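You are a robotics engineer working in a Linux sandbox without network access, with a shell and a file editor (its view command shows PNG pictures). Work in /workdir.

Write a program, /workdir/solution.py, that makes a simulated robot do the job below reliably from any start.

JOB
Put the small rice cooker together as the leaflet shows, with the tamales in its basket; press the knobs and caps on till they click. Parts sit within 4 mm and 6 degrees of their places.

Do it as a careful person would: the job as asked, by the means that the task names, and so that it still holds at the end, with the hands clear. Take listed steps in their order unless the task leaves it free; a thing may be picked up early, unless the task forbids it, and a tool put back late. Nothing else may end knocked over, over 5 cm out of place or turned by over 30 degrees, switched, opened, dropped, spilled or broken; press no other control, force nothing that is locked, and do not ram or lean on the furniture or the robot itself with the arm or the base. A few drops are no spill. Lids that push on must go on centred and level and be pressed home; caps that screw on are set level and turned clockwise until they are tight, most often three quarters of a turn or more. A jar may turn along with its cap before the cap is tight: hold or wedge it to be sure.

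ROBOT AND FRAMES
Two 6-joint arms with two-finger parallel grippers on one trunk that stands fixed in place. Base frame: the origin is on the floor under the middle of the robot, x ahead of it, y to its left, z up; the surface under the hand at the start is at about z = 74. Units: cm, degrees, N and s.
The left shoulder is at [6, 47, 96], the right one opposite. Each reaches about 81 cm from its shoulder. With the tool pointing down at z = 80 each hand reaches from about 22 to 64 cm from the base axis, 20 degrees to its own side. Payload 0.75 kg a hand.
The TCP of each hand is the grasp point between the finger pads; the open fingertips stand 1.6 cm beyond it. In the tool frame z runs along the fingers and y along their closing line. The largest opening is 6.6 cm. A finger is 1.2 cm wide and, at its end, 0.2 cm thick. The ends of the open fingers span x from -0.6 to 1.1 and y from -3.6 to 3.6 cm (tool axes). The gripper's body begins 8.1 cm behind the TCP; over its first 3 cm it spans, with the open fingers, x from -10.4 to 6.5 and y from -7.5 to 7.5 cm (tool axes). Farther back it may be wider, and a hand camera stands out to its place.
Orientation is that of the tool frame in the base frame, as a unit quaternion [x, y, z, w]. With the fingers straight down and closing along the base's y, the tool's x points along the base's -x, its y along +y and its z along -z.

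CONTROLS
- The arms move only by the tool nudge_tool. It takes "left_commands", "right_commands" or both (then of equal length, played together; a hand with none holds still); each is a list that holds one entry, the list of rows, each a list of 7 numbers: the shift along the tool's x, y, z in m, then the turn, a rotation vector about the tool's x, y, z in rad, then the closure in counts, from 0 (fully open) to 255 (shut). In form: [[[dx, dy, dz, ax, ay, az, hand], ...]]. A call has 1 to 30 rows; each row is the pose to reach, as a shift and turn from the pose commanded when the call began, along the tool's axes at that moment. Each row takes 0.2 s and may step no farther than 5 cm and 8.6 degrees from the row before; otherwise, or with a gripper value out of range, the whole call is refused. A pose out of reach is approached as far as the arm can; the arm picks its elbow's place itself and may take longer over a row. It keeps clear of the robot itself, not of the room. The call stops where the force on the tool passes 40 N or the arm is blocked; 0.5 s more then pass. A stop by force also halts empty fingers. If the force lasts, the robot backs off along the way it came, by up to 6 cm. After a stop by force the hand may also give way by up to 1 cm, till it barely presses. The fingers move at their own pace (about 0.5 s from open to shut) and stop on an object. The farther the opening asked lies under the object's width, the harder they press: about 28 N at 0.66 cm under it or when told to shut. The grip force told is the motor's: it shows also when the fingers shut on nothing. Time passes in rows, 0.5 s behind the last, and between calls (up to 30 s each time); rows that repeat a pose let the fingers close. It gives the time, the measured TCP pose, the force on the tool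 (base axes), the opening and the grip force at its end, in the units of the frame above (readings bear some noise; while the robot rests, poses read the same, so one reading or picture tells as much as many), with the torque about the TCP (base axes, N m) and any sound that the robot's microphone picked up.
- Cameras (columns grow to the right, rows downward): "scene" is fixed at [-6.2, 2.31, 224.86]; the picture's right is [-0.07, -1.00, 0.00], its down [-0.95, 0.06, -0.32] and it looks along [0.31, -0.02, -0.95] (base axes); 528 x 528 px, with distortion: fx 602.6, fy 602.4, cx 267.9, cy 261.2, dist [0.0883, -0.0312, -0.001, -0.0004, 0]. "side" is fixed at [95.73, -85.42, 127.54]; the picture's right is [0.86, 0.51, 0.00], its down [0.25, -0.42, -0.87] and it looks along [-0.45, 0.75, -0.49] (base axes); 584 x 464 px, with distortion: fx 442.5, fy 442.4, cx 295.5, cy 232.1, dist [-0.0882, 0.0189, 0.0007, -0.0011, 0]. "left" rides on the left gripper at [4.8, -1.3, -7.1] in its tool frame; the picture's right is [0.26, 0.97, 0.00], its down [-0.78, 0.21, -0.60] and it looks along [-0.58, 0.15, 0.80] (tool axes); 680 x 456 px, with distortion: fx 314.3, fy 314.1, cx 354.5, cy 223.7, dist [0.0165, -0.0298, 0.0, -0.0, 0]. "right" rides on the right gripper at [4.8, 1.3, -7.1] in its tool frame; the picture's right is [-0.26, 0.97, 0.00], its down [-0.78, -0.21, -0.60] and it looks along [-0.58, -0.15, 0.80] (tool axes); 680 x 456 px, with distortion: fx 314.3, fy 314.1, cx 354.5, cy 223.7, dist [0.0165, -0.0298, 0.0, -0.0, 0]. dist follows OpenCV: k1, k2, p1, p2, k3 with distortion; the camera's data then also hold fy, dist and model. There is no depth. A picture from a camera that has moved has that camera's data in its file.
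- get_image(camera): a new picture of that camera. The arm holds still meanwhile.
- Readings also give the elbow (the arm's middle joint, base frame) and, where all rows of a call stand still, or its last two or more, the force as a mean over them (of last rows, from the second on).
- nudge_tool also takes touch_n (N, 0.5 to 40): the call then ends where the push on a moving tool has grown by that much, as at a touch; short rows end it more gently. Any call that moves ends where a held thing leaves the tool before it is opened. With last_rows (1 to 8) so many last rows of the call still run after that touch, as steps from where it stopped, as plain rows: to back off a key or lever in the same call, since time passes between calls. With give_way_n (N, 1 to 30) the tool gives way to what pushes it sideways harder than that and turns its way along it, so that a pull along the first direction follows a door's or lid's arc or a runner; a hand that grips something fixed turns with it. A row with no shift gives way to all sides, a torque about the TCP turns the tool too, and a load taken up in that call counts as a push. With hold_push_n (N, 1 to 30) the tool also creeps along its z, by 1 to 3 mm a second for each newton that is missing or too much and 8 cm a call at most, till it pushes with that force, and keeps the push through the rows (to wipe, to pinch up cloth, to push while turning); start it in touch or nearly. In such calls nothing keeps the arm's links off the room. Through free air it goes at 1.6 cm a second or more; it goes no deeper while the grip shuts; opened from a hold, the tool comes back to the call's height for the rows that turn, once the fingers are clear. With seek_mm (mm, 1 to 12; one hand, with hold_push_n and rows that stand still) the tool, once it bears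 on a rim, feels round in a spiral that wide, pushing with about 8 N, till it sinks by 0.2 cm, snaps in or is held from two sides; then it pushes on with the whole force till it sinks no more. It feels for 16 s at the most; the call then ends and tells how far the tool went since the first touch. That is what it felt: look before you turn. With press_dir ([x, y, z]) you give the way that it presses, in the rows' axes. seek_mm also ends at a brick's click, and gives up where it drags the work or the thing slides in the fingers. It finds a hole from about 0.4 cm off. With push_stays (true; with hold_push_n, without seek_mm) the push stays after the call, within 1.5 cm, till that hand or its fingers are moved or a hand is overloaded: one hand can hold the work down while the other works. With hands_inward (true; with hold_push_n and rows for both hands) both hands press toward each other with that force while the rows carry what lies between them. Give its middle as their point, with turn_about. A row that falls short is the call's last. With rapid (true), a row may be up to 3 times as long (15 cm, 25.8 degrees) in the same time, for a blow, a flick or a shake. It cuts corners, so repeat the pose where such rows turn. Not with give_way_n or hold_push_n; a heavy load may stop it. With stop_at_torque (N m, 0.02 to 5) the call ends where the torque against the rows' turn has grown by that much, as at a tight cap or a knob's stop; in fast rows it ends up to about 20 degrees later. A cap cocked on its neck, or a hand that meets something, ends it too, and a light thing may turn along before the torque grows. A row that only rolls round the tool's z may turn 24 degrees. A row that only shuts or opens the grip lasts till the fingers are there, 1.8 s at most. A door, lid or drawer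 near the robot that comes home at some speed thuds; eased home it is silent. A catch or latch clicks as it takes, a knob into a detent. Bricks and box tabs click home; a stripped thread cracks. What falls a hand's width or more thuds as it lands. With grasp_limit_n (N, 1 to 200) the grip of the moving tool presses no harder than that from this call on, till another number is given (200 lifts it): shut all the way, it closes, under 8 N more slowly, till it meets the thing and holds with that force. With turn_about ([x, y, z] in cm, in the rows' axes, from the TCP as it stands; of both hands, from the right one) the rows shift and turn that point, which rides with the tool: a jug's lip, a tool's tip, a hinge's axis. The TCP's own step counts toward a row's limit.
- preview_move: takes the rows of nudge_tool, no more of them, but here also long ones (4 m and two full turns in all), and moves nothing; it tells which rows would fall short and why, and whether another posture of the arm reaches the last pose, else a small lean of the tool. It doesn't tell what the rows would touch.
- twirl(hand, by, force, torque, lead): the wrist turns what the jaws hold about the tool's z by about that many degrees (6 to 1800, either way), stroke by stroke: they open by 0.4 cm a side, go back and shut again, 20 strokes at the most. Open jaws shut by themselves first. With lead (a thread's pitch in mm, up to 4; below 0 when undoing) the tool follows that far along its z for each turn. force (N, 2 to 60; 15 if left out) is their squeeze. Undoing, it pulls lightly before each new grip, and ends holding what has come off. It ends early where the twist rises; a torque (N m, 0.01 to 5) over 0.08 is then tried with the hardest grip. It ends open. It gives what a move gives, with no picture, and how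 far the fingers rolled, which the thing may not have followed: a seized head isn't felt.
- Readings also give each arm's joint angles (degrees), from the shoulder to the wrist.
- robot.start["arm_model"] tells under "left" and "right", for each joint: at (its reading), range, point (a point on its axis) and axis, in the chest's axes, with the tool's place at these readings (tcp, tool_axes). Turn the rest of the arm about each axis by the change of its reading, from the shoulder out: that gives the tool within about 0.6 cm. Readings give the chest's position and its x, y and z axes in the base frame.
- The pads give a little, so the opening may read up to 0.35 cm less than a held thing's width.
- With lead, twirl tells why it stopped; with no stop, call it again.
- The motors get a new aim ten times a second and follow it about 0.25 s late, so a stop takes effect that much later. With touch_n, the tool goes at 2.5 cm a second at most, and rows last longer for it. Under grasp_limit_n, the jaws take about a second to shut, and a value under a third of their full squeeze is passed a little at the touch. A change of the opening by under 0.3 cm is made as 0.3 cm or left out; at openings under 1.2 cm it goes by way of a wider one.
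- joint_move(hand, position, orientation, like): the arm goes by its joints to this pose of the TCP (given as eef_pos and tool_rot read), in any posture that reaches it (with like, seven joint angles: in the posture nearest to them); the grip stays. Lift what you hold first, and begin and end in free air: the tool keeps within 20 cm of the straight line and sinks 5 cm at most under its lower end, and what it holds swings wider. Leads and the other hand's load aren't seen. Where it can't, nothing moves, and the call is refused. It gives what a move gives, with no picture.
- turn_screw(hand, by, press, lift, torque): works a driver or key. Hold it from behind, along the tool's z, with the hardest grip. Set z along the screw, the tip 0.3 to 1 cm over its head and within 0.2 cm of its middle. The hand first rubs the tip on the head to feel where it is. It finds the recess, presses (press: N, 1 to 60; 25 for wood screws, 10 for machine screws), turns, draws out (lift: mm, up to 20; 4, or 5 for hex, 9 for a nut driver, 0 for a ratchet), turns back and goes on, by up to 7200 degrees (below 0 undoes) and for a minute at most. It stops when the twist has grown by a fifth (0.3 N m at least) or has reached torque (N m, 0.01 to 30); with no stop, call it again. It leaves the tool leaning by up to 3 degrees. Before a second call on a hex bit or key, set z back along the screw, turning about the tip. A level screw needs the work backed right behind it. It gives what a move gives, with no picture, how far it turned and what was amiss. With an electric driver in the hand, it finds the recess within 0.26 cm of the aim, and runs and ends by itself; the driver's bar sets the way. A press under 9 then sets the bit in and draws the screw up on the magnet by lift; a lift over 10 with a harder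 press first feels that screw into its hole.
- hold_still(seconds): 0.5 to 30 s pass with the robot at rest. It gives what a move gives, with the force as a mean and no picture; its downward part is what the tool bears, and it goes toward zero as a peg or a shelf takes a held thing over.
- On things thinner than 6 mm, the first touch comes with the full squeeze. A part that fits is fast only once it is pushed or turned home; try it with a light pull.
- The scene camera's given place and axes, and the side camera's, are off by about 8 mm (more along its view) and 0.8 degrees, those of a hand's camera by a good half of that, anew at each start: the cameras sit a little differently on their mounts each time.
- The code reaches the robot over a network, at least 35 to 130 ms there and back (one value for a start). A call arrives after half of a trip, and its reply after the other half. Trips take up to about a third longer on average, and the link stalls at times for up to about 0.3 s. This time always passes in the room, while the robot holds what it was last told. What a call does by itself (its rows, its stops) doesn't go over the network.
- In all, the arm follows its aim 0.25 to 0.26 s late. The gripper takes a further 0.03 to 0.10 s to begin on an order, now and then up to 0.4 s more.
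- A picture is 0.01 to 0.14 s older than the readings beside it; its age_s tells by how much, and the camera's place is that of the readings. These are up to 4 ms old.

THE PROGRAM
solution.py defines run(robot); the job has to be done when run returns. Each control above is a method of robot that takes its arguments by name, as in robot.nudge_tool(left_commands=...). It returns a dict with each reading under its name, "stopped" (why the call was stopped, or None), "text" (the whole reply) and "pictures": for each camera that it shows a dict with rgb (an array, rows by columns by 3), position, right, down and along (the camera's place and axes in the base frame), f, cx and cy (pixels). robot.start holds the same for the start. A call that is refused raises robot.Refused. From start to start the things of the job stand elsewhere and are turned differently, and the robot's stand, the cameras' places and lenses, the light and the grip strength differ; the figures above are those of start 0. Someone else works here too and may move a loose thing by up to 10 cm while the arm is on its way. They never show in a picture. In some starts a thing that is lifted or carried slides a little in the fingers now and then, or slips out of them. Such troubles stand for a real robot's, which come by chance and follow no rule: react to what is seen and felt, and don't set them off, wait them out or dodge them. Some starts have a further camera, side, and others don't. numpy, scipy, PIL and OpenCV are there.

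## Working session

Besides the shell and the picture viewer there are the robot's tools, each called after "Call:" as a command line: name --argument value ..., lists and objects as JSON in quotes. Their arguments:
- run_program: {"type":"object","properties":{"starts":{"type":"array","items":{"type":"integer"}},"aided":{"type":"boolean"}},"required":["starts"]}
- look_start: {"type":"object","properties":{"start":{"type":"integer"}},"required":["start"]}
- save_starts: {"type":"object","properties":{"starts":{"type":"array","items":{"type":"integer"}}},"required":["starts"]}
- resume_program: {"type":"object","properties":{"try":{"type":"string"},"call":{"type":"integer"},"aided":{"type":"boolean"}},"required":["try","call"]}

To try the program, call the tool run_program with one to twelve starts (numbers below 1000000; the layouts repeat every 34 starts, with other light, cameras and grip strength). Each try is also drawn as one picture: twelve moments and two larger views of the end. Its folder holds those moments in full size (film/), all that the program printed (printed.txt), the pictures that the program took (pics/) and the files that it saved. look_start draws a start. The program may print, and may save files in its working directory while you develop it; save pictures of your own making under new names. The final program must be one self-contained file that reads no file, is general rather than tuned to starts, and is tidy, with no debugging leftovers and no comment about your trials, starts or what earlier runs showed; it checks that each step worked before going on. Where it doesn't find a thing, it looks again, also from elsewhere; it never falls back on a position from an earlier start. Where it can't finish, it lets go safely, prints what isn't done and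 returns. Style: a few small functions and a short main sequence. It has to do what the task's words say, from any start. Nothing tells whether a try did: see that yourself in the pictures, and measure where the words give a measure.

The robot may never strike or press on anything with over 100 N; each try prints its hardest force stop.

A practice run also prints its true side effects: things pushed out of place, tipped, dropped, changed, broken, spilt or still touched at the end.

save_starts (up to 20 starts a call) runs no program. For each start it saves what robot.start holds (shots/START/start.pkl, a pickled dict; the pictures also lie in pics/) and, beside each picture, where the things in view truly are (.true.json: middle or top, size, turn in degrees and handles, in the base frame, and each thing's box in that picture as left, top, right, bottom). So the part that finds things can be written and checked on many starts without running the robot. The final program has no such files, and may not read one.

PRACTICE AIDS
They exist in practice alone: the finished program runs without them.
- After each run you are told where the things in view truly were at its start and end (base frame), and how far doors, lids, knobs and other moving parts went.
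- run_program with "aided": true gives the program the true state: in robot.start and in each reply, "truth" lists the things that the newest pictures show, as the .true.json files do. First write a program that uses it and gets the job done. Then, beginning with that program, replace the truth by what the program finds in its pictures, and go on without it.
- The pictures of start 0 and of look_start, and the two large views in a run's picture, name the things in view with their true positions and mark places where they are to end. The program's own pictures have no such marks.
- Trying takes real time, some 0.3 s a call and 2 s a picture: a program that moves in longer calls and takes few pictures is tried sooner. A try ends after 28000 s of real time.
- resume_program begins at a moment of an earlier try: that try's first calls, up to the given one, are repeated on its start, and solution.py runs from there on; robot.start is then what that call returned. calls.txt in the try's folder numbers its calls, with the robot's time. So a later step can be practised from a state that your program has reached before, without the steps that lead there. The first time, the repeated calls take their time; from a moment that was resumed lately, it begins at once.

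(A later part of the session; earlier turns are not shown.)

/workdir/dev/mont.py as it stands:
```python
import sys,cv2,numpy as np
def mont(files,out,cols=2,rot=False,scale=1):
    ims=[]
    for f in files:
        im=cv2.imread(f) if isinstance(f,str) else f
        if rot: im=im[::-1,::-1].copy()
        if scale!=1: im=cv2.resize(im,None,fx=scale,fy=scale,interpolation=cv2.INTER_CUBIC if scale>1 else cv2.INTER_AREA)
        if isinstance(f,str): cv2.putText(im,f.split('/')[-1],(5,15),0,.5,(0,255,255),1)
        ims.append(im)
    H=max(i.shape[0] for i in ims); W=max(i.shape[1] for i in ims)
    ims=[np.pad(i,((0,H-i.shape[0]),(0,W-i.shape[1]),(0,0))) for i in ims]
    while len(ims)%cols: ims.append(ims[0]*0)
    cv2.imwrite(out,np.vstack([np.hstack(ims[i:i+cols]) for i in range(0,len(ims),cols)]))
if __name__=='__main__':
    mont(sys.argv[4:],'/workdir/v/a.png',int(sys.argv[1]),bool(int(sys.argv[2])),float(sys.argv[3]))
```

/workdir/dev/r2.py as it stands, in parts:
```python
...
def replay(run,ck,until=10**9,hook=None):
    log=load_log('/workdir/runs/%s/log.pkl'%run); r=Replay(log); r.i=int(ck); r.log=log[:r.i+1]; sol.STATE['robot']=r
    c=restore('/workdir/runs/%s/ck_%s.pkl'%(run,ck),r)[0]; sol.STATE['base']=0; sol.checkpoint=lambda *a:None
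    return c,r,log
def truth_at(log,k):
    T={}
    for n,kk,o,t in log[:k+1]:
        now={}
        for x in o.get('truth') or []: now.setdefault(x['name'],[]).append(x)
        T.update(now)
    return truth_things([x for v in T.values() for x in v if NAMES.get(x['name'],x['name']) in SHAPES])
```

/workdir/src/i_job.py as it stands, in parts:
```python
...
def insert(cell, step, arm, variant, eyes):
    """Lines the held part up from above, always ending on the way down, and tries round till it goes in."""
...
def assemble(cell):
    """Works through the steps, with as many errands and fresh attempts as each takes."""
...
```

```bash
cd /workdir; sed -n 361,700p src/i_job.py
```

```text
    """Takes the held part to a place on the table."""
    cell.travel(arm, arm.solve(tool_goal(arm, target, HOVER)))
    with contextlib.suppress(Trouble):
        examine(cell, arm, [cell.view(arm)])
    put_down(cell, arm, target)


def drag(cell, arm, target):
    """Slides the body, which is too heavy to be carried, toward the target as far as it follows."""
    body, start, opening = arm.held, arm.held.pose, arm.opening
    way = twist_between(start, target) * [1, 1, 0, 0, 0, 1]
    with contextlib.suppress(Trouble):
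        for share in np.linspace(0, 1, int(np.linalg.norm(way * [1, 1, 0, 0, 0, 9]) / 2.5) + 2)[1:]:
            goal = tool_goal(arm, twisted(start, share * way), 0.2)
            arm.move(goal, 0.25)
            note("drag", round(share, 2), arm.lag(goal), arm.reading("contact_force"), arm.opening)  # DBG
            if np.linalg.norm(arm.lag(goal)) > 2.5 or abs(arm.opening - opening) > 0.35:
                break
    cell.put(body, twisted(start, twist_between(start, body.pose) * [1, 1, 0, 0, 0, 1]))
    cell.lost.add(body)
    let_go(arm)


def free_hand(cell, arm):
    """Puts down what the hand holds, as a last resort right below it, and backs out from among the things."""
    part, arm.snags = arm.held, arm.snags + 1
    arm.set_fingers(0 if part else max(arm.opening, 1))
    if holding(arm) and arm.snags < 4:
        grasp = np.array([arm.grasp, inv(part.pose) @ arm.tool.pose])
        rest = min(cell.rests(part), default=part.pose, key=lambda rest: grasp_costs(
            arm, part.name, rest, grasp, HOVER, cell.others(part)).clip(0, 50).sum())
        if cell.clearance(arm, arm.q[None])[0] < 0.5:
            arm.move(shifted(arm.tool.pose, 3 * EZ))
        carry(cell, arm, rest)
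    elif holding(arm):
        with contextlib.suppress(Trouble):
            while lowest(part.name, part.pose) > TABLE + 0.2 and arm.reading("contact_force")[2] < 9:
                arm.move(shifted(arm.tool.pose, -0.7 * EZ))
    elif not part and cell.clearance(arm, arm.q[None])[0] < 1:
        with contextlib.suppress(Trouble):
            arm.move(arm.tool.pose @ frame(-BACK_OFF * EZ))
    if arm.held:
        below = part.step and misfit(part, seat(cell.things, part.step))[0] < 2
        part.parent, part.local = None, seat(cell.things, part.step) if below else upright((*part.pose[:2, 3], TABLE))
        cell.attach(part, cell.named(part.step.base)[0] if below else None, spread(0.3, 3))
        cell.lost.add(part)
        let_go(arm)


def recover(cell):
    """After trouble: frees the hands and finds what was lost sight of, on the cooker or on the table."""
    for arm in cell.arms:
        free_hand(cell, arm)
    for thing in sorted(cell.lost, key=lambda thing: (thing.name != "body", thing.name)):
        if not ((thing.parent or thing.name == "body") and thing in cell.things and see_again(cell, thing)):
            cell.search(thing)


def views_of_cooker(cell):
    for arm in cell.arms:
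        watch(cell, arm)
    views = [cell.view(arm) for arm in cell.arms]
    cell.refresh(views)
    return views


def see_again(cell, thing):
    """Looks from both sides for the body, or a part on it, near where it is believed to be."""
    views = views_of_cooker(cell)
    cell.belief.doubt(thing, spread(0.7, 4), 1)
    share = cell.track(views, thing, np.outer(range(8, 49, 8), (1, -1)).ravel().tolist() if KINDS[thing.name].period else ())
    check("inspect", cell, thing, share, views)  # DBG
    if share > (FAIR if thing.parent else SURE):
        cell.lost.discard(thing)
    return thing not in cell.lost


# ---------------------------------------------------------------- what to do next

# A part and its move, how far to lift it first, and whether it is engaged in its seat already.
Errand = namedtuple("Errand", "part move lift engaged")
AWKWARD = 9.0


def lift_of(part):
    return part.step.clear + 1 if part.parent else 4.5 if part.name == "paddle" else 2.0


def awkwardness(pose):
    """How badly the body stands for the arms; up to 1 will do."""
    x, y = pose[..., 0, 3], pose[..., 1, 3]
    askew = wrap(heading(pose[..., :3, 0]) + 90 - 2 * y - 8 * np.sign(y))
    return np.max([(np.hypot(x - 6, 47 - np.abs(y)) - 57) / 9.5, (48 - x) / 12, np.abs(y) / 14, np.abs(askew) / 60], 0)


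def finished(pose):
    """The big pieces of the finished cooker in this pose."""
    return [Thing("body", pose)] + [Thing(step.name, pose @ ideal(step)) for step in STEPS if step.name in BIG]


def strands(cell, pose, crowded=False):
    """Whether the finished cooker, in this pose, would keep the arms from a part that they could take up else."""
    def cost(part, things):
        gone = ["body", *itertools.takewhile(part.name.__ne__, (step.name for step in STEPS))]
        crowd = [thing for thing in cell.others(part) if crowded and thing.name not in gone]
        return np.min(first_costs(cell.arms, part, lift_of(part), things + crowd))

    return any(cost(part, finished(pose)) > 4 > cost(part, []) for part in loose_parts(cell)
               if np.linalg.norm(part.pose[:3, 3] - pose[:3, 3]) < 24)


def clear_away(cell, part, rests, ghosts=()):
    """An errand that takes the part to one of the rests, an early one rather, or None."""
    others, targets = cell.others(part), [(rest, 0.003 * i) for i, rest in enumerate(rests)]
    first = first_costs(cell.arms, part, lift_of(part), others)
    move = best_move(cell.arms, part.name, grasps(part.name)[0], first, targets, HOVER, [*others, *ghosts])
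    return Errand(part, move._replace(final=False), lift_of(part), False) if move.cost < AWKWARD else None


def stroke(cell, body, way, others):
    """An errand that drags the body as far through these poses as one grasp allows, or None."""
    (holds, dislike), errand = grasps("body"), None
    worst = np.array(first_costs(cell.arms, body, 1, others))
    for pose in way[1:]:
        for arm, costs in zip(cell.arms, worst):
            ok = costs < 3
            costs[ok] = np.maximum(costs[ok], dislike[ok] + grasp_costs(arm, "body", pose, holds[ok], 1, others))
        if worst.min() < 3:
            side, i = np.unravel_index(worst.argmin(), worst.shape)
            errand = Errand(body, Move(worst.min(), cell.arms[side], holds[i], pose, False), 0, False)
    return errand


def stands(cell, body, others):
    """Better poses for the body, best first, each with the things that are in the way of sliding it there."""
    steps = np.mgrid[-7:8, -7:8, -11:12].reshape(3, -1).T
    poses = upright(body.pose[:3, 3] + steps * [1.5, 1.5, 0], heading(body.pose[:3, 0]) + 15 * steps[:, 2])
    ways = (np.rint(np.linspace(0, steps, 12)).astype(int) - steps[0]) @ [15 * 23, 23, 1]
    (points, radii), foot = body.shape.skin, body.shape.corners[body.shape.corners[:, 2] < 1]
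    rooms = np.array([np.concatenate([gaps(apply(batch, points), radii, [thing], 0) for batch in np.split(poses, 15)])
                      for thing in others])
    blocks = rooms[:, ways].min(1) < np.minimum(rooms[:, ways[0]] - 0.1, 1.2)
    troubles = [9 if thing.name in FIXTURES or np.min(first_costs(cell.arms, thing, lift_of(thing), cell.others(thing))) > 6
                else 0.3 + 0.3 * (thing.name in (*BIG, *TOP_HEAVY)) for thing in others]
    mats = on_mats(cell.mats, apply(poses, foot)).sum(1)
    costs = (awkwardness(poses) + troubles @ blocks + 0.15 * (mats[ways].max(0) - mats[ways[0]]) - 0.1 * rooms.min(0).clip(1.2)
             + np.linalg.norm(steps * [0.03, 0.03, 0.02], axis=1))
    good = (awkwardness(poses) < max(awkwardness(body.pose) - 0.2, 0.88)) & steps.any(1)
    costs = np.where(good & (apply(poses, foot)[..., 0].min(1) > cell.bounds[0, 0] - 3), costs, 9).reshape(-1, 23)
    good = (costs < 5) & (costs <= np.sort(costs)[:, 2:3])
    return [(poses[i], list(itertools.compress(others, blocks[:, i]))) for i in sorted(np.flatnonzero(good), key=costs.item)]


def bring_round(cell):
    """An errand toward standing the empty body better, if it is too far, faces away or shuts a part off; else None."""
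    body = cell.named("body")[0]
    if body.placings > 11 or any(thing.parent for thing in cell.things if thing.name in BIG):
        return None
    if awkwardness(body.pose) < 1 and not strands(cell, body.pose):
        return None
    others, body.placings = [thing for thing in cell.things if not thing.rides_on(body)], body.placings + 1
    for pose, blockers in stands(cell, body, others):
        if awkwardness(pose) > 1 or not (strands(cell, pose) or strands(cell, pose, True)):
            way = [twisted(body.pose, share * twist_between(body.pose, pose)) for share in np.linspace(0, 1, 9)]
            ghosts = [Thing("body", stop) for stop in way[1:-1]] + finished(pose)
            errand = stroke(cell, body, way, [thing for thing in others if thing not in blockers])
            if errand and blockers:
                errand = clear_away(cell, blockers[0], cell.rests(blockers[0], blockers[0].pose[:2, 3], ghosts), ghosts)
            if errand:
                note("stand", pose[:2, 3], heading(pose[:3, 0]).round(), [thing.name for thing in blockers])  # DBG
                return errand
    body.placings = np.inf


def onward(cell, step, part, things, rests):
    """The next errand for a part on its way to its seat."""
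    goal = seat(cell.things, step)
    engaged = bool(part.parent) and part.name in WATCHED and np.all(misfit(part, goal) < (1, 0.3, 8, 20))
    lift = lift_of(part) if not engaged else 0.8 if part.name == "tamale" else 0.2
    targets = [(goal @ pose, cost) for pose, cost in variants(step)
               if not engaged or angle((goal @ pose)[:3, 0], part.pose[:3, 0]) < 25]
    move = plan(cell.arms, part, lift, targets, 0.5 if engaged else step.clear + HOVER, things, [] if engaged else rests)
    return Errand(part, move, lift, engaged)


def make_room(cell, step, errand):
    """An errand that takes a loose thing out of the way of this one, if that helps; else this one."""
    part, places = errand.part, np.array([errand.part.pose[:3, 3], seat(cell.things, step)[:3, 3], (cell.bounds[0, 0] + 4, 0, TABLE)])
    near = sorted((thing.shape.distance(apply(inv(thing.pose), places)).min(), i, thing)
                  for i, thing in enumerate(loose_parts(cell)) if thing is not part)
    for *_, blocker in near[:6]:
        things = [thing for thing in cell.others(part) if thing is not blocker]
        freed = onward(cell, step, part, things, cell.rests(part)[:60])
        if freed.move.cost < min(AWKWARD, errand.move.cost - 2):
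            arm, grasp = freed.move.arm, freed.move.grasp[None]
            rests = [rest for rest in cell.rests(blocker, blocker.pose[:2, 3]) if sum(
                grasp_costs(arm, part.name, pose, grasp, rise, [Thing(blocker.name, rest)])[0]
                for pose, rise in ((part.pose, freed.lift), (freed.move.target, HOVER))) < freed.move.cost + 0.2]
            if first := clear_away(cell, blocker, rests):
                return first
    return errand


def next_errand(cell, step):
    """What to take up next, and where to put it, to get on with the step."""
    parts = [part for part in cell.things if part.step is step] or [part for part in cell.named(step.name) if not part.step]
    for name, found in (("body", cell.named("body")), (step.name, parts)):
        if not found:
            cell.lost = {Thing(name, upright((50, 0, TABLE)))}
            raise Trouble(f"the {name} has not been seen yet")
    if errand := bring_round(cell):
        return errand
    errands = [onward(cell, step, part, cell.others(part), []) for part in parts]
    errand = min(errands, key=lambda errand: errand.move.cost)
    if errand.move.cost > 3 and not errand.engaged:
        errands = [onward(cell, step, part, cell.others(part), cell.rests(part)) for part in parts]
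        errand = min(errands, key=lambda errand: errand.move.cost)
    errand = make_room(cell, step, errand) if errand.move.cost > AWKWARD and not errand.engaged else errand
    if errand.move.arm is None:
        cell.lost.add(errand.part)
        errand.part.placings += 2
        raise Trouble(f"no arm can take the {step.name} to its place")
    return errand


def suited_target(cell, step, arm):
    """The pose in its seat that suits the way in which the held part has come to sit in the fingers."""
    part = arm.held
    targets = [(seat(cell.things, step) @ pose, cost) for pose, cost in variants(step)]
    move = best_move([arm], part.name, (inv(part.pose) @ arm.tool.pose)[None], [np.zeros(1)], targets,
                     step.clear + HOVER, cell.others(part))
    if move.arm is None:
        raise Trouble(f"the {part.name} is held the wrong way")
    return move.target


def advance(cell, step):
    """Runs one errand toward getting the step done."""
    part, move, lift, engaged = next_errand(cell, step)
    part.step, variant = step if move.final else part.step, inv(seat(cell.things, step)) @ move.target
    note("plan", part.name, move.arm.name, round(move.cost, 2), move.final or (move.target[:2, 3].round(), heading(move.target[:3, 0]).round()), "engaged" * int(engaged), "tilt", angle(move.grasp[:3, 2], -EZ).round(), "lean", angle(variant[:3, 2], EZ).round(), variant[2, 3].round(1), move.grasp[0, 3].round(1), "roll", np.degrees(np.arcsin(move.grasp[2, 1])).round())  # DBG
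    part.failures.append(move)
    reach_for(cell, part, move)
    grip(cell, part, move)
    if part.name == "body":
        drag(cell, move.arm, move.target)
    else:
        lift_up(cell, move.arm, lift)
        if move.final and part.name == "paddle" and not engaged:
            variant = inv(seat(cell.things, step)) @ suited_target(cell, step, move.arm)
        place(cell, step, move.arm, variant, engaged) if move.final else carry(cell, move.arm, move.target)
    part.failures.pop()


def seated(cell):
    return {part.step: part for part in cell.things if part.step and part.parent and part not in cell.lost}


def pending(cell):
    """The steps that are still to do. A part that is nearly right is corrected a few times, unless it is covered."""
    done = seated(cell)
    top = max((i for i, step in enumerate(STEPS) if step in done and step.name in (*BIG, "lid knob")), default=0)

    def good(part):
        laden = any(other.parent is part for other in cell.things)
        allowed = 0.55 + 0.08 * part.placings + laden * (0.25 if part.name == "outer lid" else 0.7)
        return fault(cell.things, part, 2.8 if part.name in TURNABLE else 6) <= (2.5 if part.placings > 4 else allowed)

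    return [step for i, step in enumerate(STEPS) if step not in done or i >= top and not good(done[step])]


def review(cell):
    """Looks the finished cooker over from both sides. Tells which steps have come undone."""
    with contextlib.suppress(Trouble):
        views = views_of_cooker(cell)
        for part in seated(cell).values():
            shares = [share for share, amount in (view.support(part, cell.things, 2.5) for view in views) if amount > 25]
            if max(shares, default=1) < FAIR:
                cell.lost.add(part)
    return pending(cell)


def assemble(cell):
    """Works through the steps, with as many errands and fresh attempts as each takes."""
    attempts, troubled = Counter(), False
    while steps := pending(cell) or review(cell):
        attempts[steps[0]] += 1
        if attempts[steps[0]] > 24:
            raise Trouble(f"the {steps[0].name} could not be put in its place")
        try:
            recover(cell) if troubled or cell.lost else advance(cell, steps[0])
            troubled = False
            checkpoint(cell)  # DBG
        except Trouble as trouble:
            note("TROUBLE", trouble)  # DBG
            troubled = True


def stand_clear(cell, arm):
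    """Leaves nothing in the hand, and takes it away from the things."""
    for _ in range(5):
        with contextlib.suppress(Trouble):
            free_hand(cell, arm)
            return cell.withdraw(arm)


def report(cell):
    done = seated(cell)
    undone = [step.name for step in STEPS
              if step not in done or done[step].placings > 4 and fault(cell.things, done[step]) > 1]
    print(f"Not done, or not well in place: {', '.join(undone)}." if undone else "The rice cooker is put together.")


def run(robot):
    cell = Cell(robot)
    cell = resumed(cell)  # DBG
    try:
        cell.survey()
        checkpoint(cell)  # DBG
        assemble(cell)
    except Exception as error:
        print(f"Giving up: {error}")
        traceback.print_exc(file=__import__("sys").stdout)  # DBG
    for arm in cell.arms:
        stand_clear(cell, arm)
    report(cell)
```

```bash
cd /workdir; cat dev/r2.py dev/rec.py dev/m1.py dev/dbg.py; cat dev/ed.py; cat build.py; ls dev; ls runs/027_start221 | head -100
```

```text
"""replays from a checkpoint with the logged replies: r2.py run ck ; hooks can be set"""
from p5 import *
def replay(run,ck,until=10**9,hook=None):
    log=load_log('/workdir/runs/%s/log.pkl'%run); r=Replay(log); r.i=int(ck); r.log=log[:r.i+1]; sol.STATE['robot']=r
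    c=restore('/workdir/runs/%s/ck_%s.pkl'%(run,ck),r)[0]; sol.STATE['base']=0; sol.checkpoint=lambda *a:None
    return c,r,log
def truth_at(log,k):
    T={}
    for n,kk,o,t in log[:k+1]:
        now={}
        for x in o.get('truth') or []: now.setdefault(x['name'],[]).append(x)
        T.update(now)
    return truth_things([x for v in T.values() for x in v if NAMES.get(x['name'],x['name']) in SHAPES])
import pickle, time, traceback
np.set_printoptions(precision=2,suppress=True,linewidth=200)
class Rec:
    def __init__(s,robot):
        s.r=robot; s.start=robot.start; s.Refused=robot.Refused; s.log=[('start',{},robot.start,None)]; s.tag=None
    def __getattr__(s,name):
        def f(**k):
            o=getattr(s.r,name)(**k); s.log.append((name,k,dict(o),s.tag)); return o
        return f
    def save(s):
        for n,k,o,t in s.log:
            if n!='start' and o.get('pictures'):
                o['pictures']={c:{**p,'rgb':cv2.imencode('.png',p['rgb'])[1]} for c,p in o['pictures'].items()}
        pickle.dump(s.log,open('log.pkl','wb'))
def load_log(path):
    log=pickle.load(open(path,'rb'))
    for n,k,o,t in log:
        if n!='start' and o.get('pictures'):
            for p in o['pictures'].values(): p['rgb']=cv2.imdecode(p['rgb'],1)
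    return log
def resumed(cell):
    if RESUME: cell,_=restore(RESUME,cell.robot); Cell.survey=lambda s:None
    return cell
real_run=run
def run(robot):
    r=Rec(robot); STATE['robot']=r
    if RESUME: Cell.__init__=lambda s,robot:setattr(s,'robot',robot)
    try: real_run(r); r.get_image(camera='scene')
    except Exception: traceback.print_exc(file=__import__('sys').stdout)
    r.save(); print('\n'*2500)
RESUME=None
STOP=0
if STOP:
    all_pending=pending
    def pending(cell): return [s for s in all_pending(cell) if STEPS.index(s)<STOP]
NAMES={'small cooker body':'body','small inner pot':'pot','steamer basket':'basket','rice paddle':'paddle'}
STATE={'robot':None,'n':0,'truth':[]}
def note(*a):
    r=STATE['robot']; print('[%d]'%(len(r.log)-1+STATE.get('base',0) if r else 0),*a)
def dbg_draw(view,things,focus):
    im=view.rgb[:,:,::-1].copy(); im[view.free==0]=im[view.free==0]//4*3+np.uint8([40,0,0])
    for t in things:
        _,px,n,w=view.outline(t,things)
        for p,ww in zip(px,w): cv2.circle(im,tuple(np.int32(p*16)),12,(255,0,255) if t is focus else (0,255,255),-1,cv2.LINE_AA,4)
    return im[::-1,::-1]
def true_of(thing):
    L=STATE['robot'].log; c=apply(thing.pose,(0,0,KINDS[thing.name].height/2 if thing.name!='inner lid' else 2.6))
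    for n,k,o,t in L[::-1]:
        m=[x for x in o.get('truth') or [] if NAMES.get(x['name'],x['name'])==thing.name]
        if m:
            x=min(m,key=lambda x:np.linalg.norm(c-x['centre'])); p=np.array(x['centre'])
            if thing.name=='body': p=p+turn(EZ,x['yaw'])@[.15,2.7,0]
            return p,c,x
    return None,c,None
def check(tag,cell,part,share,views,step=None):
    p,c,x=true_of(part); s=''
    if step:
        L=inv(seat(cell.things,step))@part.pose; _,_,t,y=misfit(part,seat(cell.things,step)); s+=' off %s t%.1f y%.1f'%(L[:3,3],t,y)
    if p is not None and (views or tag=='final'):
        ref=cell.named(step.base if step else 'body')[0]; pb,cb,xb=true_of(ref)
        if pb is not None: s+=' | err %s T%.0f'%(((c-cb)-(p-pb))@cell.named('body')[0].pose[:3,:3],x['tilt'])+(' dy%.0f'%wrap(heading(part.pose[:3,0])-x['yaw']-heading(cell.named('body')[0].pose[:3,0])+true_of(cell.named('body')[0])[2]['yaw'],180) if KINDS[part.name].period else '')+(' z%.1f'%(x['foot_top_z'][0]-xb['foot_top_z'][0]) if step else '')
    if part.parent and not isinstance(part.parent,Thing):
        w=twist_between(frame(PAD),part.parent.local); s+=' hand %s %s'%(w[:3],np.degrees(w[3:]).round(1))
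    note(tag,part.name,'%.2f'%share+('/%.2f'%tint(views,part,cell.things) if views else ''),s)
    if views:
        STATE['n']=len(STATE['robot'].log)-1+STATE.get('base',0)
        cv2.imwrite('d%03d_%s.jpg'%(STATE['n'],tag),np.hstack([dbg_draw(v,cell.things,part) for v in views if v.rgb.shape[0]==456]))
def checkpoint(cell,extra=None):
    name=str(len(cell.robot.log)-1+STATE.get('base',0)); r=cell.robot; cell.robot=None; keep=[a.reply for a in cell.arms]
    for a in cell.arms: a.robot=None; a.reply={k:v for k,v in a.reply.items() if k!='pictures'}
    import io
    class P(pickle.Pickler):
        def persistent_id(s,o):
            if isinstance(o,type) and o.__name__ in('Cell','Arm','Joints','Node','Thing','Belief'): return ('c',o.__name__)
            if isinstance(o,Step): return ('t',STEPS.index(o))
            if isinstance(o,type) and o.__name__=='Move': return ('c','Move')
            if isinstance(o,Shape): return ('s',[k for k,v in SHAPES.items() if v is o][0])
    with open('ck_%s.pkl'%name,'wb') as f: P(f).dump((cell,len(r.log)-1+STATE.get('base',0),extra))
    cell.robot=r
    for a in cell.arms: a.robot=r
    note('checkpoint',name,'t=%.0f'%max(a.reply['t'] for a in cell.arms))
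def restore(path,robot):
    class U(pickle.Unpickler):
        def persistent_load(s,i): return globals()[i[1]] if i[0]=='c' else STEPS[i[1]] if i[0]=='t' else SHAPES[i[1]]
    cell,STATE['base'],extra=U(open(path,'rb')).load(); cell.robot=robot
    for a in cell.arms: a.robot=robot
    return cell,extra
def sub(p,*pairs):
    p='/workdir/src/'+p if '/' not in p else p; s=open(p).read()
    for a,b in zip(pairs[::2],pairs[1::2]):
        assert s.count(a)==1,(p,a,s.count(a)); s=s.replace(a,b)
    open(p,'w').write(s)
def between(p,a,b,new):
    """replaces from the start of a up to the start of b"""
    p='/workdir/src/'+p if '/' not in p else p; s=open(p).read(); i=s.index(a); j=s.index(b,i) if b else len(s)
    open(p,'w').write(s[:i]+new+s[j:])
"""build.py [extra dev files...] -> solution.py ; -m writes dev/sol.py (module for offline use) ; no dev files = final (DBG lines stripped)"""
import sys,glob
args=sys.argv[1:]; out='/workdir/solution.py'
if args and args[0]=='-m': out='/workdir/dev/sol.py'; args=args[1:]
files=sorted(glob.glob('/workdir/src/*.py'))+['/workdir/dev/'+a for a in args]
text='\n\n'.join(open(f).read().rstrip('\n')+'\n' for f in files)
if not args:
    lines=text.split('\n'); text='\n'.join(l for l in lines if not l.endswith('# DBG'))
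compile(text,out,'exec'); open(out,'w').write(text)
D.json
D1.json
D2.2.json
an1.py
an2.py
an3.py
an4.py
an5.py
an6.py
an7.py
ba.py
ba2.py
base.py
c1.py
c2.py
c3.py
cal_36.pkl
cal_40.pkl
cal_44.pkl
cal_48.pkl
cal_59.pkl
cal_61.pkl
cal_66.pkl
cal_68.pkl
core.py
dbg.py
dims.py
ed.py
ex1.py
ex2.py
ex3.py
fing.py
grid.py
hid.pkl
k1.py
k2.py
k3.py
k4.py
k5.py
k6.py
k7.py
lg.sh
m1.py
m2.py
mont.py
mounts.pkl
mv.py
o1
o1.py
o2
o2.py
off.py
p1.py
p10.py
p11.py
p12.py
p13.py
p14.py
p15.py
p16.py
p2.py
p3.py
p4.py
p5.py
p6.py
p7.py
p8.py
p9.py
p9b.py
plot.py
q1.py
q2.py
q3.py
q4.py
q5.py
q6.py
q7.py
q8.py
r1.py
r2.py
r3.py
r4.py
r5.py
r6.py
r7.py
r8.py
r9.py
rec.py
s1.py
s2.py
s3.py
s4.py
s5.py
s6.py
s7.py
score.py
sol.py
sv
t1.py
t2.py
t3.py
t4.py
t5.py
ta.py
tb.py
tl.sh
tr.py
v1.py
v2.py
v3.py
v4.py
v5.py
v6.py
v7.py
v8.py
v9.py
calls.txt
ck_126.pkl
ck_146.pkl
ck_170.pkl
ck_255.pkl
ck_37.pkl
ck_462.pkl
ck_50.pkl
ck_57.pkl
ck_598.pkl
ck_71.pkl
ck_769.pkl
ck_78.pkl
ck_91.pkl
ck_98.pkl
d041_pick.jpg
d043_pick.jpg
d057_inspect.jpg
d062_pick.jpg
d064_pick.jpg
d078_inspect.jpg
d083_pick.jpg
d085_pick.jpg
d098_inspect.jpg
d104_pick.jpg
d107_pick.jpg
d110_held.jpg
d114_held.jpg
d114_over.jpg
d116_held.jpg
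d116_over.jpg
d126_placed.jpg
d132_pick.jpg
d134_pick.jpg
d137_held.jpg
d142_held.jpg
d152_pick.jpg
d154_pick.jpg
d157_held.jpg
d160_held.jpg
d160_over.jpg
d162_held.jpg
d162_over.jpg
d170_placed.jpg
d175_pick.jpg
d177_pick.jpg
d180_held.jpg
d260_pick.jpg
d262_pick.jpg
d467_pick.jpg
d602_pick.jpg
d773_pick.jpg
film
film.png
log.pkl
pics
printed.txt
solution.py
```

```bash
cd /workdir; tail -60 runs/027_start221/printed.txt | cut -c1-200; cat dev/q8.py
```

```text
import sys,glob,pickle,os,numpy as np
from score import N
for run in sorted(glob.glob('/workdir/runs/0*_start*')):
    if not os.path.exists(run+'/log.pkl') or run[14:17]<'012': continue
    try: log=pickle.load(open(run+'/log.pkl','rb'))
    except Exception: continue
    last={}; out=[]
    for i,(n,k,o,t) in enumerate(log):
        now={}
        for x in o.get('truth') or []: now.setdefault(N.get(x['name'],x['name']),[]).append(x)
        slip='left the tool' in str(o.get('stopped'))
        hands=[np.array(o[s+'_eef_pos']) for s in('left','right') if s+'_eef_pos' in o]
        for name,xs in now.items():
            if name in last and len(xs)==len(last[name]):
                for x,y in zip(xs,last[name]):
                    d=np.linalg.norm(np.subtract(x['centre'],y['centre']))
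                    if slip and d>1:
                        z=[u for u in (log[min(i+4,len(log)-1)][2].get('truth') or []) if u['name']==x['name']]; z=min(z,key=lambda u:np.linalg.norm(np.subtract(u['centre'],x['centre']))) if z else x
                        out.append('SLIP@%d %s %s->%s T%d foot%.1f'%(i,name,y['centre'],z['centre'],z['tilt'],z['foot_top_z'][0]))
                    elif d>2 and abs(x['centre'][2]-y['centre'][2])<.6 and x['foot_top_z'][0]<74.6 and hands and n!='get_image' and min(o['left_opening'],o['right_opening'])>2.3 and max(o['left_finger_force'],o['right_finger_force'])<2.5:
                        c=x['centre']; r=lambda c:np.hypot(c[0]-6,47-abs(c[1]))
                        out.append('MOVE@%d %s r%.0f->%.0f d%.0f'%(i,name,r(y['centre']),r(c),d))
        last.update(now)
    if out: print(run[14:],'; '.join(out))
```

```bash
cd /workdir; grep -v '^$' runs/027_start221/printed.txt | cut -c1-200 | sed -n 1,110p; cat dev/p5.py | head -30
```

```text
[5] find leaflet 0.75
[5] find body 0.76
[5] find basket 0.58
[5] find pot 0.53
[5] find outer lid 0.79
[5] find inner lid 0.62
[37] find drip cup 0.67
[37] find vent cap 0.7
[37] find button cap 0.71
[37] find float valve 0.55
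[37] find paddle holder 0.69
[37] find lid knob 0.59
[37] find paddle 0.5
[37] find timer knob 0.63
[37] find tamale 0.55
[37] find paddle socket 0.64
[37] find valve socket 0.62
[37] find tamale 0.65
[37] find tamale 0.68
[37] checkpoint 37 t=61
[37] stand [46.28  6.52] -44.0 []
[37] plan body left 0.0 (array([46.,  7.]), np.float64(-44.0))  tilt 20.0 lean 0.0 -4.1 -8.0 roll 0.0
[41] pick body 0.69/0.62  | err [0. 0. 0.] T0 dy0
[43] pick body 0.61/0.60  | err [0. 0. 0.] T0 dy0
[44] grip 1.42 33.2 [ 0.12 -0.05  0.  ] [-7.2, 10.0, 1.4]
[45] drag 0.11 [ 0.09  0.17 -0.13] [7.3, -10.8, -2.6] 1.45
[46] drag 0.22 [ 0.16  0.07 -0.09] [6.9, -9.9, -2.7] 1.58
[47] drag 0.33 [ 0.06  0.06 -0.03] [6.8, -8.1, -2.8] 1.72
[48] drag 0.44 [-0.05  0.22  0.03] [4.7, -2.8, -4.4] 1.78
[50] checkpoint 50 t=114
[57] rolls [0.54 0.71 0.54 0.7  0.5  0.69 0.5  0.49 0.49 0.55 0.49 0.47 0.48 0.54 0.48 0.45 0.45 0.52 0.43 0.43 0.44]
[57] inspect body 0.73/0.50  | err [0. 0. 0.] T0 dy0
[57] checkpoint 57 t=122
[57] stand [46.22  4.16] -72.0 []
[57] plan body left 0.0 (array([46.,  4.]), np.float64(-72.0))  tilt 20.0 lean 0.0 -4.0 -8.4 roll 0.0
[62] pick body 0.68/0.56  | err [0. 0. 0.] T0 dy0
[64] pick body 0.62/0.39  | err [0. 0. 0.] T0 dy0
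[65] grip 1.42 33.1 [0.06 0.03 0.04] [-7.4, 10.1, 0.7]
[66] drag 0.12 [ 0.27  0.25 -0.15] [7.1, -9.3, -1.5] 1.45
[67] drag 0.25 [ 0.21  0.09 -0.12] [6.0, -3.7, -2.2] 1.62
[68] drag 0.38 [-0.11  0.08 -0.05] [7.3, -6.8, -4.9] 1.72
[69] drag 0.5 [ 0.05  0.19 -0.02] [1.9, 1.0, -4.8] 1.82
[71] checkpoint 71 t=169
[78] rolls [0.48 0.51 0.72 0.48 0.47 0.48 0.71 0.44 0.45 0.45 0.71 0.44 0.44 0.45 0.7  0.42 0.42 0.41 0.47 0.48 0.48 0.41 0.37 0.39 0.46 0.46 0.46 0.39 0.37 0.36]
[78] inspect body 0.74/0.51  | err [0. 0. 0.] T0 dy0
[78] checkpoint 78 t=177
[78] stand [45.95  3.62] -69.0 []
[78] plan body left 0.0 (array([46.,  4.]), np.float64(-69.0))  tilt 20.0 lean 0.0 -4.0 -8.4 roll 0.0
[83] pick body 0.67/0.30  | err [0. 0. 0.] T0 dy0
[85] pick body 0.66/0.22  | err [0. 0. 0.] T0 dy0
[86] grip 1.42 33.1 [ 0.01 -0.09 -0.09] [-2.7, 5.6, 7.4]
[87] drag 0.17 [ 0.23  0.38 -0.15] [0.3, 0.5, -4.7] 1.49
[88] drag 0.33 [ 0.12  0.25 -0.11] [-6.8, 10.2, -0.5] 1.72
[89] drag 0.5 [ 0.11  0.1  -0.04] [-6.7, 10.4, -1.0] 1.85
[91] checkpoint 91 t=225
[98] rolls [0.49 0.49 0.48 0.71 0.44 0.43 0.48 0.7  0.43 0.44 0.43 0.69 0.42 0.4  0.42 0.48 0.46 0.48 0.39 0.39 0.4  0.49 0.47 0.46 0.38 0.38 0.39 0.45 0.46 0.44 0.37 0.37 0.37]
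[98] inspect body 0.72/0.51  | err [0. 0. 0.] T0 dy0
[98] checkpoint 98 t=233
[98] plan timer knob right 0.07 True  tilt 25.0 lean 0.0 -0.0 -0.1 roll 0.0
[104] pick timer knob 0.58/0.37  | err [ 0.02 -0.17 -0.02] T0
[107] pick timer knob 0.55/0.26  | err [ 0.04 -0.18 -0.05] T0
[108] grip 2.54 32.7 [0.16 0.17 0.14] [1.2, 4.6, 0.7]
[110] held timer knob 0.58/0.26  | err [ 0.01 -0.27 -0.03] T0 hand [-0.02 -0.02 -0.04] [ 0.  0. -0.]
[114] cooker body 0.62 198
[114] held timer knob 0.58/0.15  | err [ 0.2  -0.1  -0.04] T0 hand [-0.02 -0.01 -0.05] [ 0.1  0.1 -0. ]
[114] over timer knob 0.00/0.15  off [0.06 0.09 3.46] t0.1 y0.0 | err [ 0.2  -0.1  -0.04] T0 z7.5 hand [-0.02 -0.01 -0.05] [ 0.1  0.1 -0. ]
[116] cooker body 0.63 197
[116] held timer knob 0.55/0.13  | err [ 0.19 -0.04 -0.07] T0 hand [-0.02 -0.   -0.05] [ 0.1  0.2 -0. ]
[116] over timer knob 0.00/0.13  off [ 0.2  -0.02  2.13] t0.1 y0.0 | err [ 0.19 -0.04 -0.07] T0 z6.2 hand [-0.02 -0.   -0.05] [ 0.1  0.2 -0. ]
[119] peck [-0.01 -0.04  0.27] of 0.7800000000000142 F 2.6 [0.8, -0.1, 4.1]
[120] down timer knob 0.00  off [ 0.01 -0.05  0.08] t0.1 y0.0 hand [-0.02 -0.   -0.05] [ 0.1  0.2 -0. ]
[121] push 8 [0.04 0.01 0.06] [-2.1, -3.7, 13.5]
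[122] heard snap
[122] push 15 [ 0.04 -0.03 -0.05] [3.7, 3.0, 18.7]
[126] cooker body 0.62 278
[126] placed timer knob 0.56/0.46  off [-0.01 -0.03 -0.01] t0.0 y0.0 | err [ 0.08 -0.03 -0.01] T0 z4.0
[126] final timer knob 0.00  off [-0.02 -0.04 -0.  ] t0.0 y0.0 | err [ 0.08 -0.04 -0.  ] T0 z4.0
[126] checkpoint 126 t=289
[126] plan button cap left 2.25 (array([34., -2.]), np.float64(0.0))  tilt 0.0 lean 0.0 -3.8 0.1 roll 0.0
[132] pick button cap 0.71/0.46  | err [-0.31  0.15 -0.06] T0
[134] pick button cap 0.64/0.38  | err [-0.28  0.18 -0.08] T0
[135] grip 1.98 32.5 [-0.04 -0.08 -0.  ] [0.9, 0.9, 3.6]
[137] held button cap 0.52/0.45  | err [-0.3   0.16 -0.01] T1 hand [ 0.01  0.01 -0.05] [0.  0.1 0. ]
[142] held button cap 0.47/0.54  | err [ 0.17 -0.05  0.03] T0 hand [ 0.02 -0.    0.01] [ 0. -0.  0.]
[146] checkpoint 146 t=339
[146] plan button cap right 0.0 True  tilt 20.0 lean 0.0 0.0 -0.0 roll 0.0
[152] pick button cap 0.61/0.66  | err [ 0.15 -0.11  0.07] T0
[154] pick button cap 0.61/0.70  | err [ 0.14 -0.07 -0.03] T0
[155] grip 1.98 33.0 [-0.12  0.22  0.05] [-5.3, -7.5, 2.4]
[157] held button cap 0.54/0.74  | err [ 0.06 -0.16 -0.  ] T0 hand [-0.09 -0.   -0.01] [-0.  -0.1  0. ]
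[160] cooker body 0.54 122
[160] held button cap 0.55/0.75  | err [ 0.13  0.1  -0.05] T0 hand [-0.1 -0.  -0. ] [-0.  0.  0.]
[160] over button cap 0.00/0.75  off [ 0.5  -0.06  3.48] t0.3 y0.0 | err [ 0.13  0.1  -0.05] T0 z7.5 hand [-0.1 -0.  -0. ] [-0.  0.  0.]
[162] cooker body 0.5 138
[162] held button cap 0.58/0.84  | err [ 0.17  0.03 -0.08] T1 hand [-0.11  0.   -0.  ] [-0.   0.3  0. ]
[162] over button cap 0.00/0.84  off [-0.29  0.3   2.24] t0.4 y0.0 | err [ 0.17  0.03 -0.08] T1 z6.2 hand [-0.11  0.   -0.  ] [-0.   0.3  0. ]
[165] peck [ 0.02 -0.07  0.2 ] of 0.78 F 2.7 [-1.1, -1.5, 2.2]
[165] down button cap 0.00  off [ 0.04 -0.06  0.2 ] t0.1 y0.0 hand [-0.11  0.   -0.  ] [-0.   0.3  0. ]
[166] heard snap
[166] push 8 [-0.03 -0.06  0.  ] [-1.3, -1.4, 9.4]
[170] cooker body 0.62 183
[170] placed button cap 0.70/0.63  off [-0.01 -0.03 -0.  ] t0.0 y0.0 | err [ 0.17 -0.05 -0.03] T0 z4.0
[170] final button cap 0.00  off [-0.01 -0.03 -0.  ] t0.0 y0.0 | err [ 0.16 -0.05 -0.03] T0 z4.0
[170] checkpoint 170 t=372
[170] plan pot left 0.0 True  tilt 20.0 lean 0.0 0.4 -6.4 roll 0.0
[175] pick pot 0.55/0.66  | err [-0.14  0.14  0.03] T0
[177] pick pot 0.54/0.58  | err [-0.1   0.16  0.03] T0
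[178] grip 0.33 32.7 [-0.09 -0.04 -0.03] [6.5, 0.1, 7.9]
[180] held pot 0.42/0.55  | err [-0.05  0.42  0.07] T3 hand [ 0.23 -0.11  0.1 ] [ 0.6  1.5 -0.7]
[181] TROUBLE the left arm was stopped: stopped in row 6 (left hand): the held thing left the tool; the commanded pose is now the measured one
"""why a plan fails, from a checkpoint: p5.py run ck name"""
from off import *
import sol
def load_ck(run,ck):
    log=load_log('/workdir/runs/%s/log.pkl'%run); r=Stub(log); r.log=[0]; sol.STATE['robot']=r
    return restore('/workdir/runs/%s/ck_%s.pkl'%(run,ck),r)[0],log
def why(c,part):
    name=part.name; G,_=grasps(name); print(name,part.pose[:3,3])
    for a in c.arms:
        T=part.pose@G; ok=np.isfinite(strain(a.solve(T))+strain(a.solve(shifted(T,2*EZ))))&(T[:,2,2]<-.2)
        if not ok.any(): print('  ',a.name,'no IK'); continue
        cen,r=a.balls(a.solve(T[ok]),HOLDS[name].width+HOLDS[name].room); r-=.2*(r<.3); fl=min(lowest(name,part.pose),74.4)
        g=np.array([gaps(cen,r,[],fl)]+[gaps(cen,r,[t],0) for t in c.things]); b=g.min(0).argmax()
        print('  ',a.name,ok.sum(),'best',g[:,b].min().round(2),(['room']+[t.name for t in c.things])[g[:,b].argmin()],'az',heading(T[ok][b,:3,2]).round(),'tilt',angle(T[ok][b,:3,2],-EZ).round(),'direct',np.isfinite(grasp_costs(a,name,part.pose,G,2,c.others(part))).sum())
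if __name__=='__main__':
    c,log=load_ck(sys.argv[1],sys.argv[2]); step=STEPS[int(sys.argv[2])]
    for t in c.things: print(t.name,t.pose[:3,3].round(1),angle(t.pose[:3,2],EZ).round(),end='; ')
    print()
    for p in c.named(step.name):
        if p.parent is None: why(c,p)
    G,_=grasps(step.name)
    for a in c.arms: print('place',a.name,min((x+grasp_costs(a,step.name,seat(c.things,step)@v,G,step.clear+HOVER,c.things)).min() for v,x in variants(step)))
```

View /workdir/runs/027_start221/film.png

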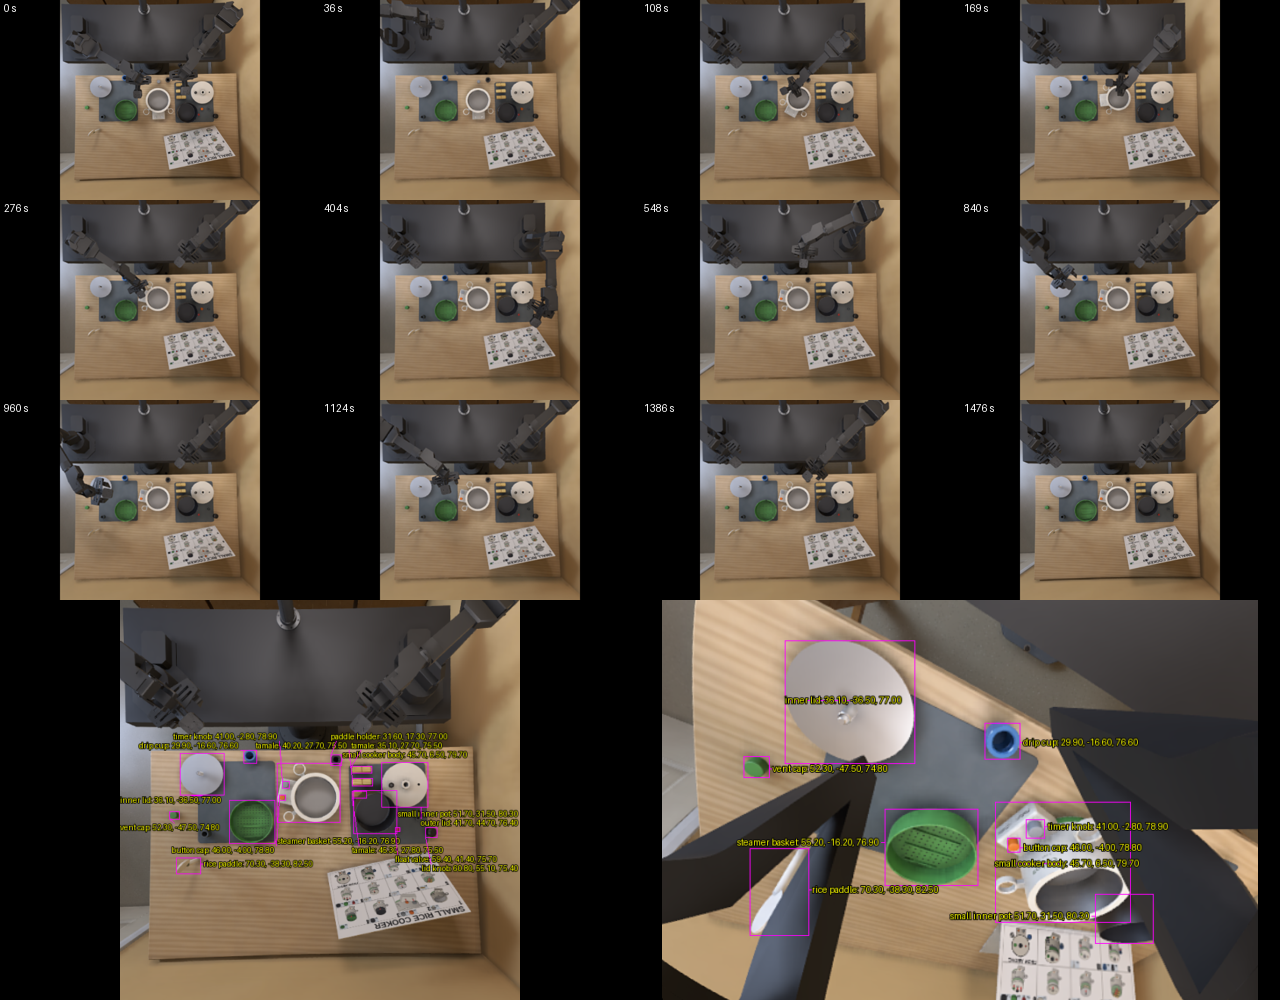

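```bash
cd /workdir; cat dev/off.py; cat dev/r9.py | head -30; python - <<'E'
import sys; sys.path.insert(0,'/workdir/dev')
import json,glob
print(open('/workdir/dev/s2.py').read())
E
```

```text
"""offline helpers"""
from sol import *
from mont import mont
import glob,sys
NAMES={'small cooker body':'body','small inner pot':'pot','steamer basket':'basket','rice paddle':'paddle'}
def truth_things(tr):
    out=[]
    for t in tr:
        n=NAMES.get(t['name'],t['name']); R=turn(EZ,t['yaw']); p=np.array(t['centre'])-EZ*t['size'][2]/2
        if t['tilt']==0: p[2]=t['foot_top_z'][0]
        if n=='body': p=p+R@[.15,2.7,0]
        th=Thing(n,frame(p,R)); th.tilt=t['tilt']; th.raw=t; out.append(th)
    return out
def all_truth(log):
    T={}
    for n,k,o,t in log:
        for x in o.get('truth') or []:
            if not any(y['name']==x['name'] and np.linalg.norm(np.subtract(x['centre'],y['centre']))<1 for y in T.values()): T[len(T)]=x
    return truth_things(T.values())
def draw(view,things,others=None,s=1):
    im=view.rgb[:,:,::-1].copy(); im[view.free==0]=im[view.free==0]//2+np.uint8([40,0,0])
    im=cv2.resize(im,None,fx=s,fy=s,interpolation=cv2.INTER_CUBIC)
    for t in things:
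        _,px,n,w=view.outline(t,things if others is None else others)
        for p,ww in zip(px,w): cv2.circle(im,tuple(np.int32(((p+.5)*s-.5)*16)),10*s+4,(255,0,255) if ww==1 else (0,255,255),-1,cv2.LINE_AA,4)
    return im
class Stub:
    def __init__(s,log): s.start=log[0][2]
def shots(log,tags=('tour',)):
    out=[]
    for n,k,o,t in log:
        if n=='nudge_tool': last=o
        if n=='get_image' and t in tags:
            h=k['camera']; s=1 if h=='left' else -1
            q=joint_angles(inv(frame((6,47*s,96)))@frame(last[h+'_eef_pos'],Rotation.from_quat(last[h+'_tool_rot']).as_matrix()))
            out.append((h,q,last[h+'_opening'],o['pictures'][h]))
    return out
class Replay:
    def __init__(s,log): s.start=log[0][2]; s.all=log; s.i=0; s.log=log[:1]
    def __getattr__(s,name):
        def f(**k):
            s.i+=1; assert s.all[s.i][0]==name,(s.i,name); s.log=s.all[:s.i+1]; return s.all[s.i][2]
        return f
def pictures(log):
    """index, hand, q, opening, picture, truth"""
    out=[]
    for i,(n,k,o,t) in enumerate(log):
        if n!='get_image': last=o
        elif k['camera']!='scene':
            h=k['camera']; s=1 if h=='left' else -1
            qs={g:joint_angles(inv(frame(np.add(log[0][2]['chest position'],(6,47*(1 if g=='left' else -1),0))))@frame(last[g+'_eef_pos'],Rotation.from_quat(last[g+'_tool_rot']).as_matrix())) for g in('left','right')}
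            out.append((i,h,qs,last,o['pictures'][h],o.get('truth')))
    return out
def refcell(run):
    log=load_log('/workdir/runs/%s/log.pkl'%run); ref=Cell(Stub(log))
    for a,(o,b,c) in zip(ref.arms,pickle.load(open('/workdir/runs/%s/ref.pkl'%run,'rb'))):
        a.joints.offsets,a.base.local,a.camera.local=o,b,c
        for n in (a.joints,a.base,a.camera): ref.belief.doubt(n,np.ones(6)*1e-4)
    return ref,{p[0]:p for p in pictures(log)}
def refview(ref,p):
    i,h,qs,last,pic,tr=p
    for a in ref.arms: a.reply=last; a.stand(qs[a.name]); a.tool.local=np.eye(4); ref.belief.doubt(a.tool,spread(0.04,0.1))
    ref.things=truth_things([x for x in tr if NAMES.get(x['name'],x['name']) in SHAPES])
    return ref.view(ref.arms[h=='right'],pic)
"""overhead supports, right and shifted"""
from r2 import *
import os,glob; os.chdir('/tmp')
R={}
for run in sys.argv[1:]:
    ck=min(int(f.split('ck_')[1][:-4]) for f in glob.glob('/workdir/runs/%s/ck_*'%run))
    c,r,log=replay(run,ck)
    pic=[o['pictures']['scene'] for n,k,o,t in log if n=='get_image' and k['camera']=='scene'][0]
    v=c.view(None,pic)
    for t in c.things:
        if t.name in FIXTURES: continue
        a=v.support(t,c.things); p=t.local; b=[]
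        for d in (3,6):
            for y in range(0,360,45): t.local=shifted(p,d*turn(EZ,y)@EX); b.append(v.support(t,c.things)[0])
        t.local=p; R.setdefault(t.name,[]).append((*a,np.median(b),max(b)))
for n,a in R.items(): a=np.array(a); print(n.ljust(14),'right',np.sort(a[:,0])[[0,1,len(a)//2]],'amount',np.sort(a[:,1])[[0,len(a)//2]],'shifted med',a[:,2].mean().round(2),'max',a[:,3].max().round(2))
"""replays surveys and caches the calibrated views: s2.py runglob"""
from r2 import *
import os
class Done(Exception): pass
def cache(run):
    out='/workdir/dev/sv/%s.pkl'%run
    if os.path.exists(out): return
    log=load_log('/workdir/runs/%s/log.pkl'%run); r=Replay(log); sol.STATE['robot']=r; sol.note=lambda *a:None
    c=Cell(r); D=c.discover; got={}
    def disc(name,views,*a,**k):
        if name=='leaflet': got['v']=views; raise Done
        return D(name,views,*a,**k)
    c.discover=disc
    try: c.survey()
    except Done: pass
    V=[(cv2.imencode('.png',v.rgb)[1],cv2.imencode('.png',v.free)[1],v.pose,v.focal,v.centre,v.dist) for v in got['v']]
    T=[]
    for n,k,o,t in log[:r.i+1]:
        for x in o.get('truth') or []:
            if not any(y['name']==x['name'] and np.linalg.norm(np.subtract(x['centre'],y['centre']))<1 for y in T): T.append(x)
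    pickle.dump((V,[(t.name,t.pose) for t in c.things],T),open(out,'wb')); print(run,r.i,len(T),flush=True)
def load(run):
    V,B,T=pickle.load(open('/workdir/dev/sv/%s.pkl'%run,'rb')); views=[]
    for rgb,free,pose,f,cc,dist in V:
        v=View(dict(rgb=cv2.imdecode(rgb,1),f=f[0],fy=f[1],cx=cc[0],cy=cc[1],dist=dist),Node(pose)); v.free=cv2.imdecode(free,0); views.append(v)
    return views,[Thing(n,p) for n,p in B],truth_things([x for x in T if NAMES.get(x['name'],x['name']) in SHAPES])
RUNS=lambda g='*':sorted(os.path.basename(f)[:-4] for f in glob.glob('/workdir/dev/sv/%s.pkl'%g))
if __name__=='__main__':
    os.makedirs('/workdir/dev/sv',exist_ok=True)
    for g in sys.argv[1:]:
        for d in sorted(glob.glob('/workdir/runs/'+g)):
            try: cache(os.path.basename(d))
            except Exception as e: print(d,'failed',repr(e))
```

```bash
cd /workdir; python build.py -m rec.py dbg.py; cd dev; cat > u1.py <<'E'
"""caches the views of the searches in a log: u1.py run ck"""
from r2 import *
import os; os.chdir('/tmp')
run,ck=sys.argv[1:3]
c,r,log=replay(run,ck); out=[]
F=sol.find
class Done(Exception): pass
def f(name,views,others,area=None,**k):
    out.append((name,[(v.rgb,v.free,v.pose,v.focal,v.centre,v.dist) for v in views],[(t.name,t.pose) for t in others],area,r.i))
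    if len(out)==4: raise Done
    return F(name,views,others,area)
sol.find=f
try: assemble(c)
except Done: pass
pickle.dump(out,open('/workdir/dev/sv/search_%s.pk'%run,'wb'))
for t in truth_at(log,r.i): print(t.name,t.raw['centre'],t.raw['tilt'])
E
OMP_NUM_THREADS=1 timeout 550 python u1.py 027_start221 170 2>&1 | tail -40
```

```text
[170] plan pot left 0.0 True  tilt 20.0 lean 0.0 0.4 -6.4 roll 0.0
[175] pick pot 0.55/0.66  | err [-0.14  0.14  0.03] T0
[177] pick pot 0.54/0.58  | err [-0.1   0.16  0.03] T0
[178] grip 0.33 32.7 [-0.09 -0.04 -0.03] [6.5, 0.1, 7.9]
[180] held pot 0.42/0.55  | err [-0.05  0.42  0.07] T3 hand [ 0.23 -0.11  0.1 ] [ 0.6  1.5 -0.7]
[181] TROUBLE the left arm was stopped: stopped in row 6 (left hand): the held thing left the tool; the commanded pose is now the measured one
[191] search pot 2 0.24
[195] search pot 4 0.28
[206] search pot 8 0.25
body [45.7, 6.5, 79.7] 0
pot [51.7, 31.4, 80.3] 12
basket [55.2, -16.2, 76.9] 0
tamale [35.1, 27.7, 75.5] 0
tamale [40.2, 27.7, 75.5] 0
tamale [45.3, 27.8, 75.5] 0
inner lid [36.1, -36.5, 77.0] 0
outer lid [41.7, 44.7, 76.4] 0
float valve [59.4, 41.4, 75.7] 0
drip cup [29.9, -16.6, 76.6] 11
paddle holder [31.6, 17.3, 77.0] 0
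paddle [70.3, -38.3, 82.5] 0
lid knob [60.8, 55.1, 75.4] 9
vent cap [52.3, -47.5, 74.8] 0
timer knob [41.0, -2.8, 78.9] 0
button cap [46.0, -4.0, 78.8] 0
```

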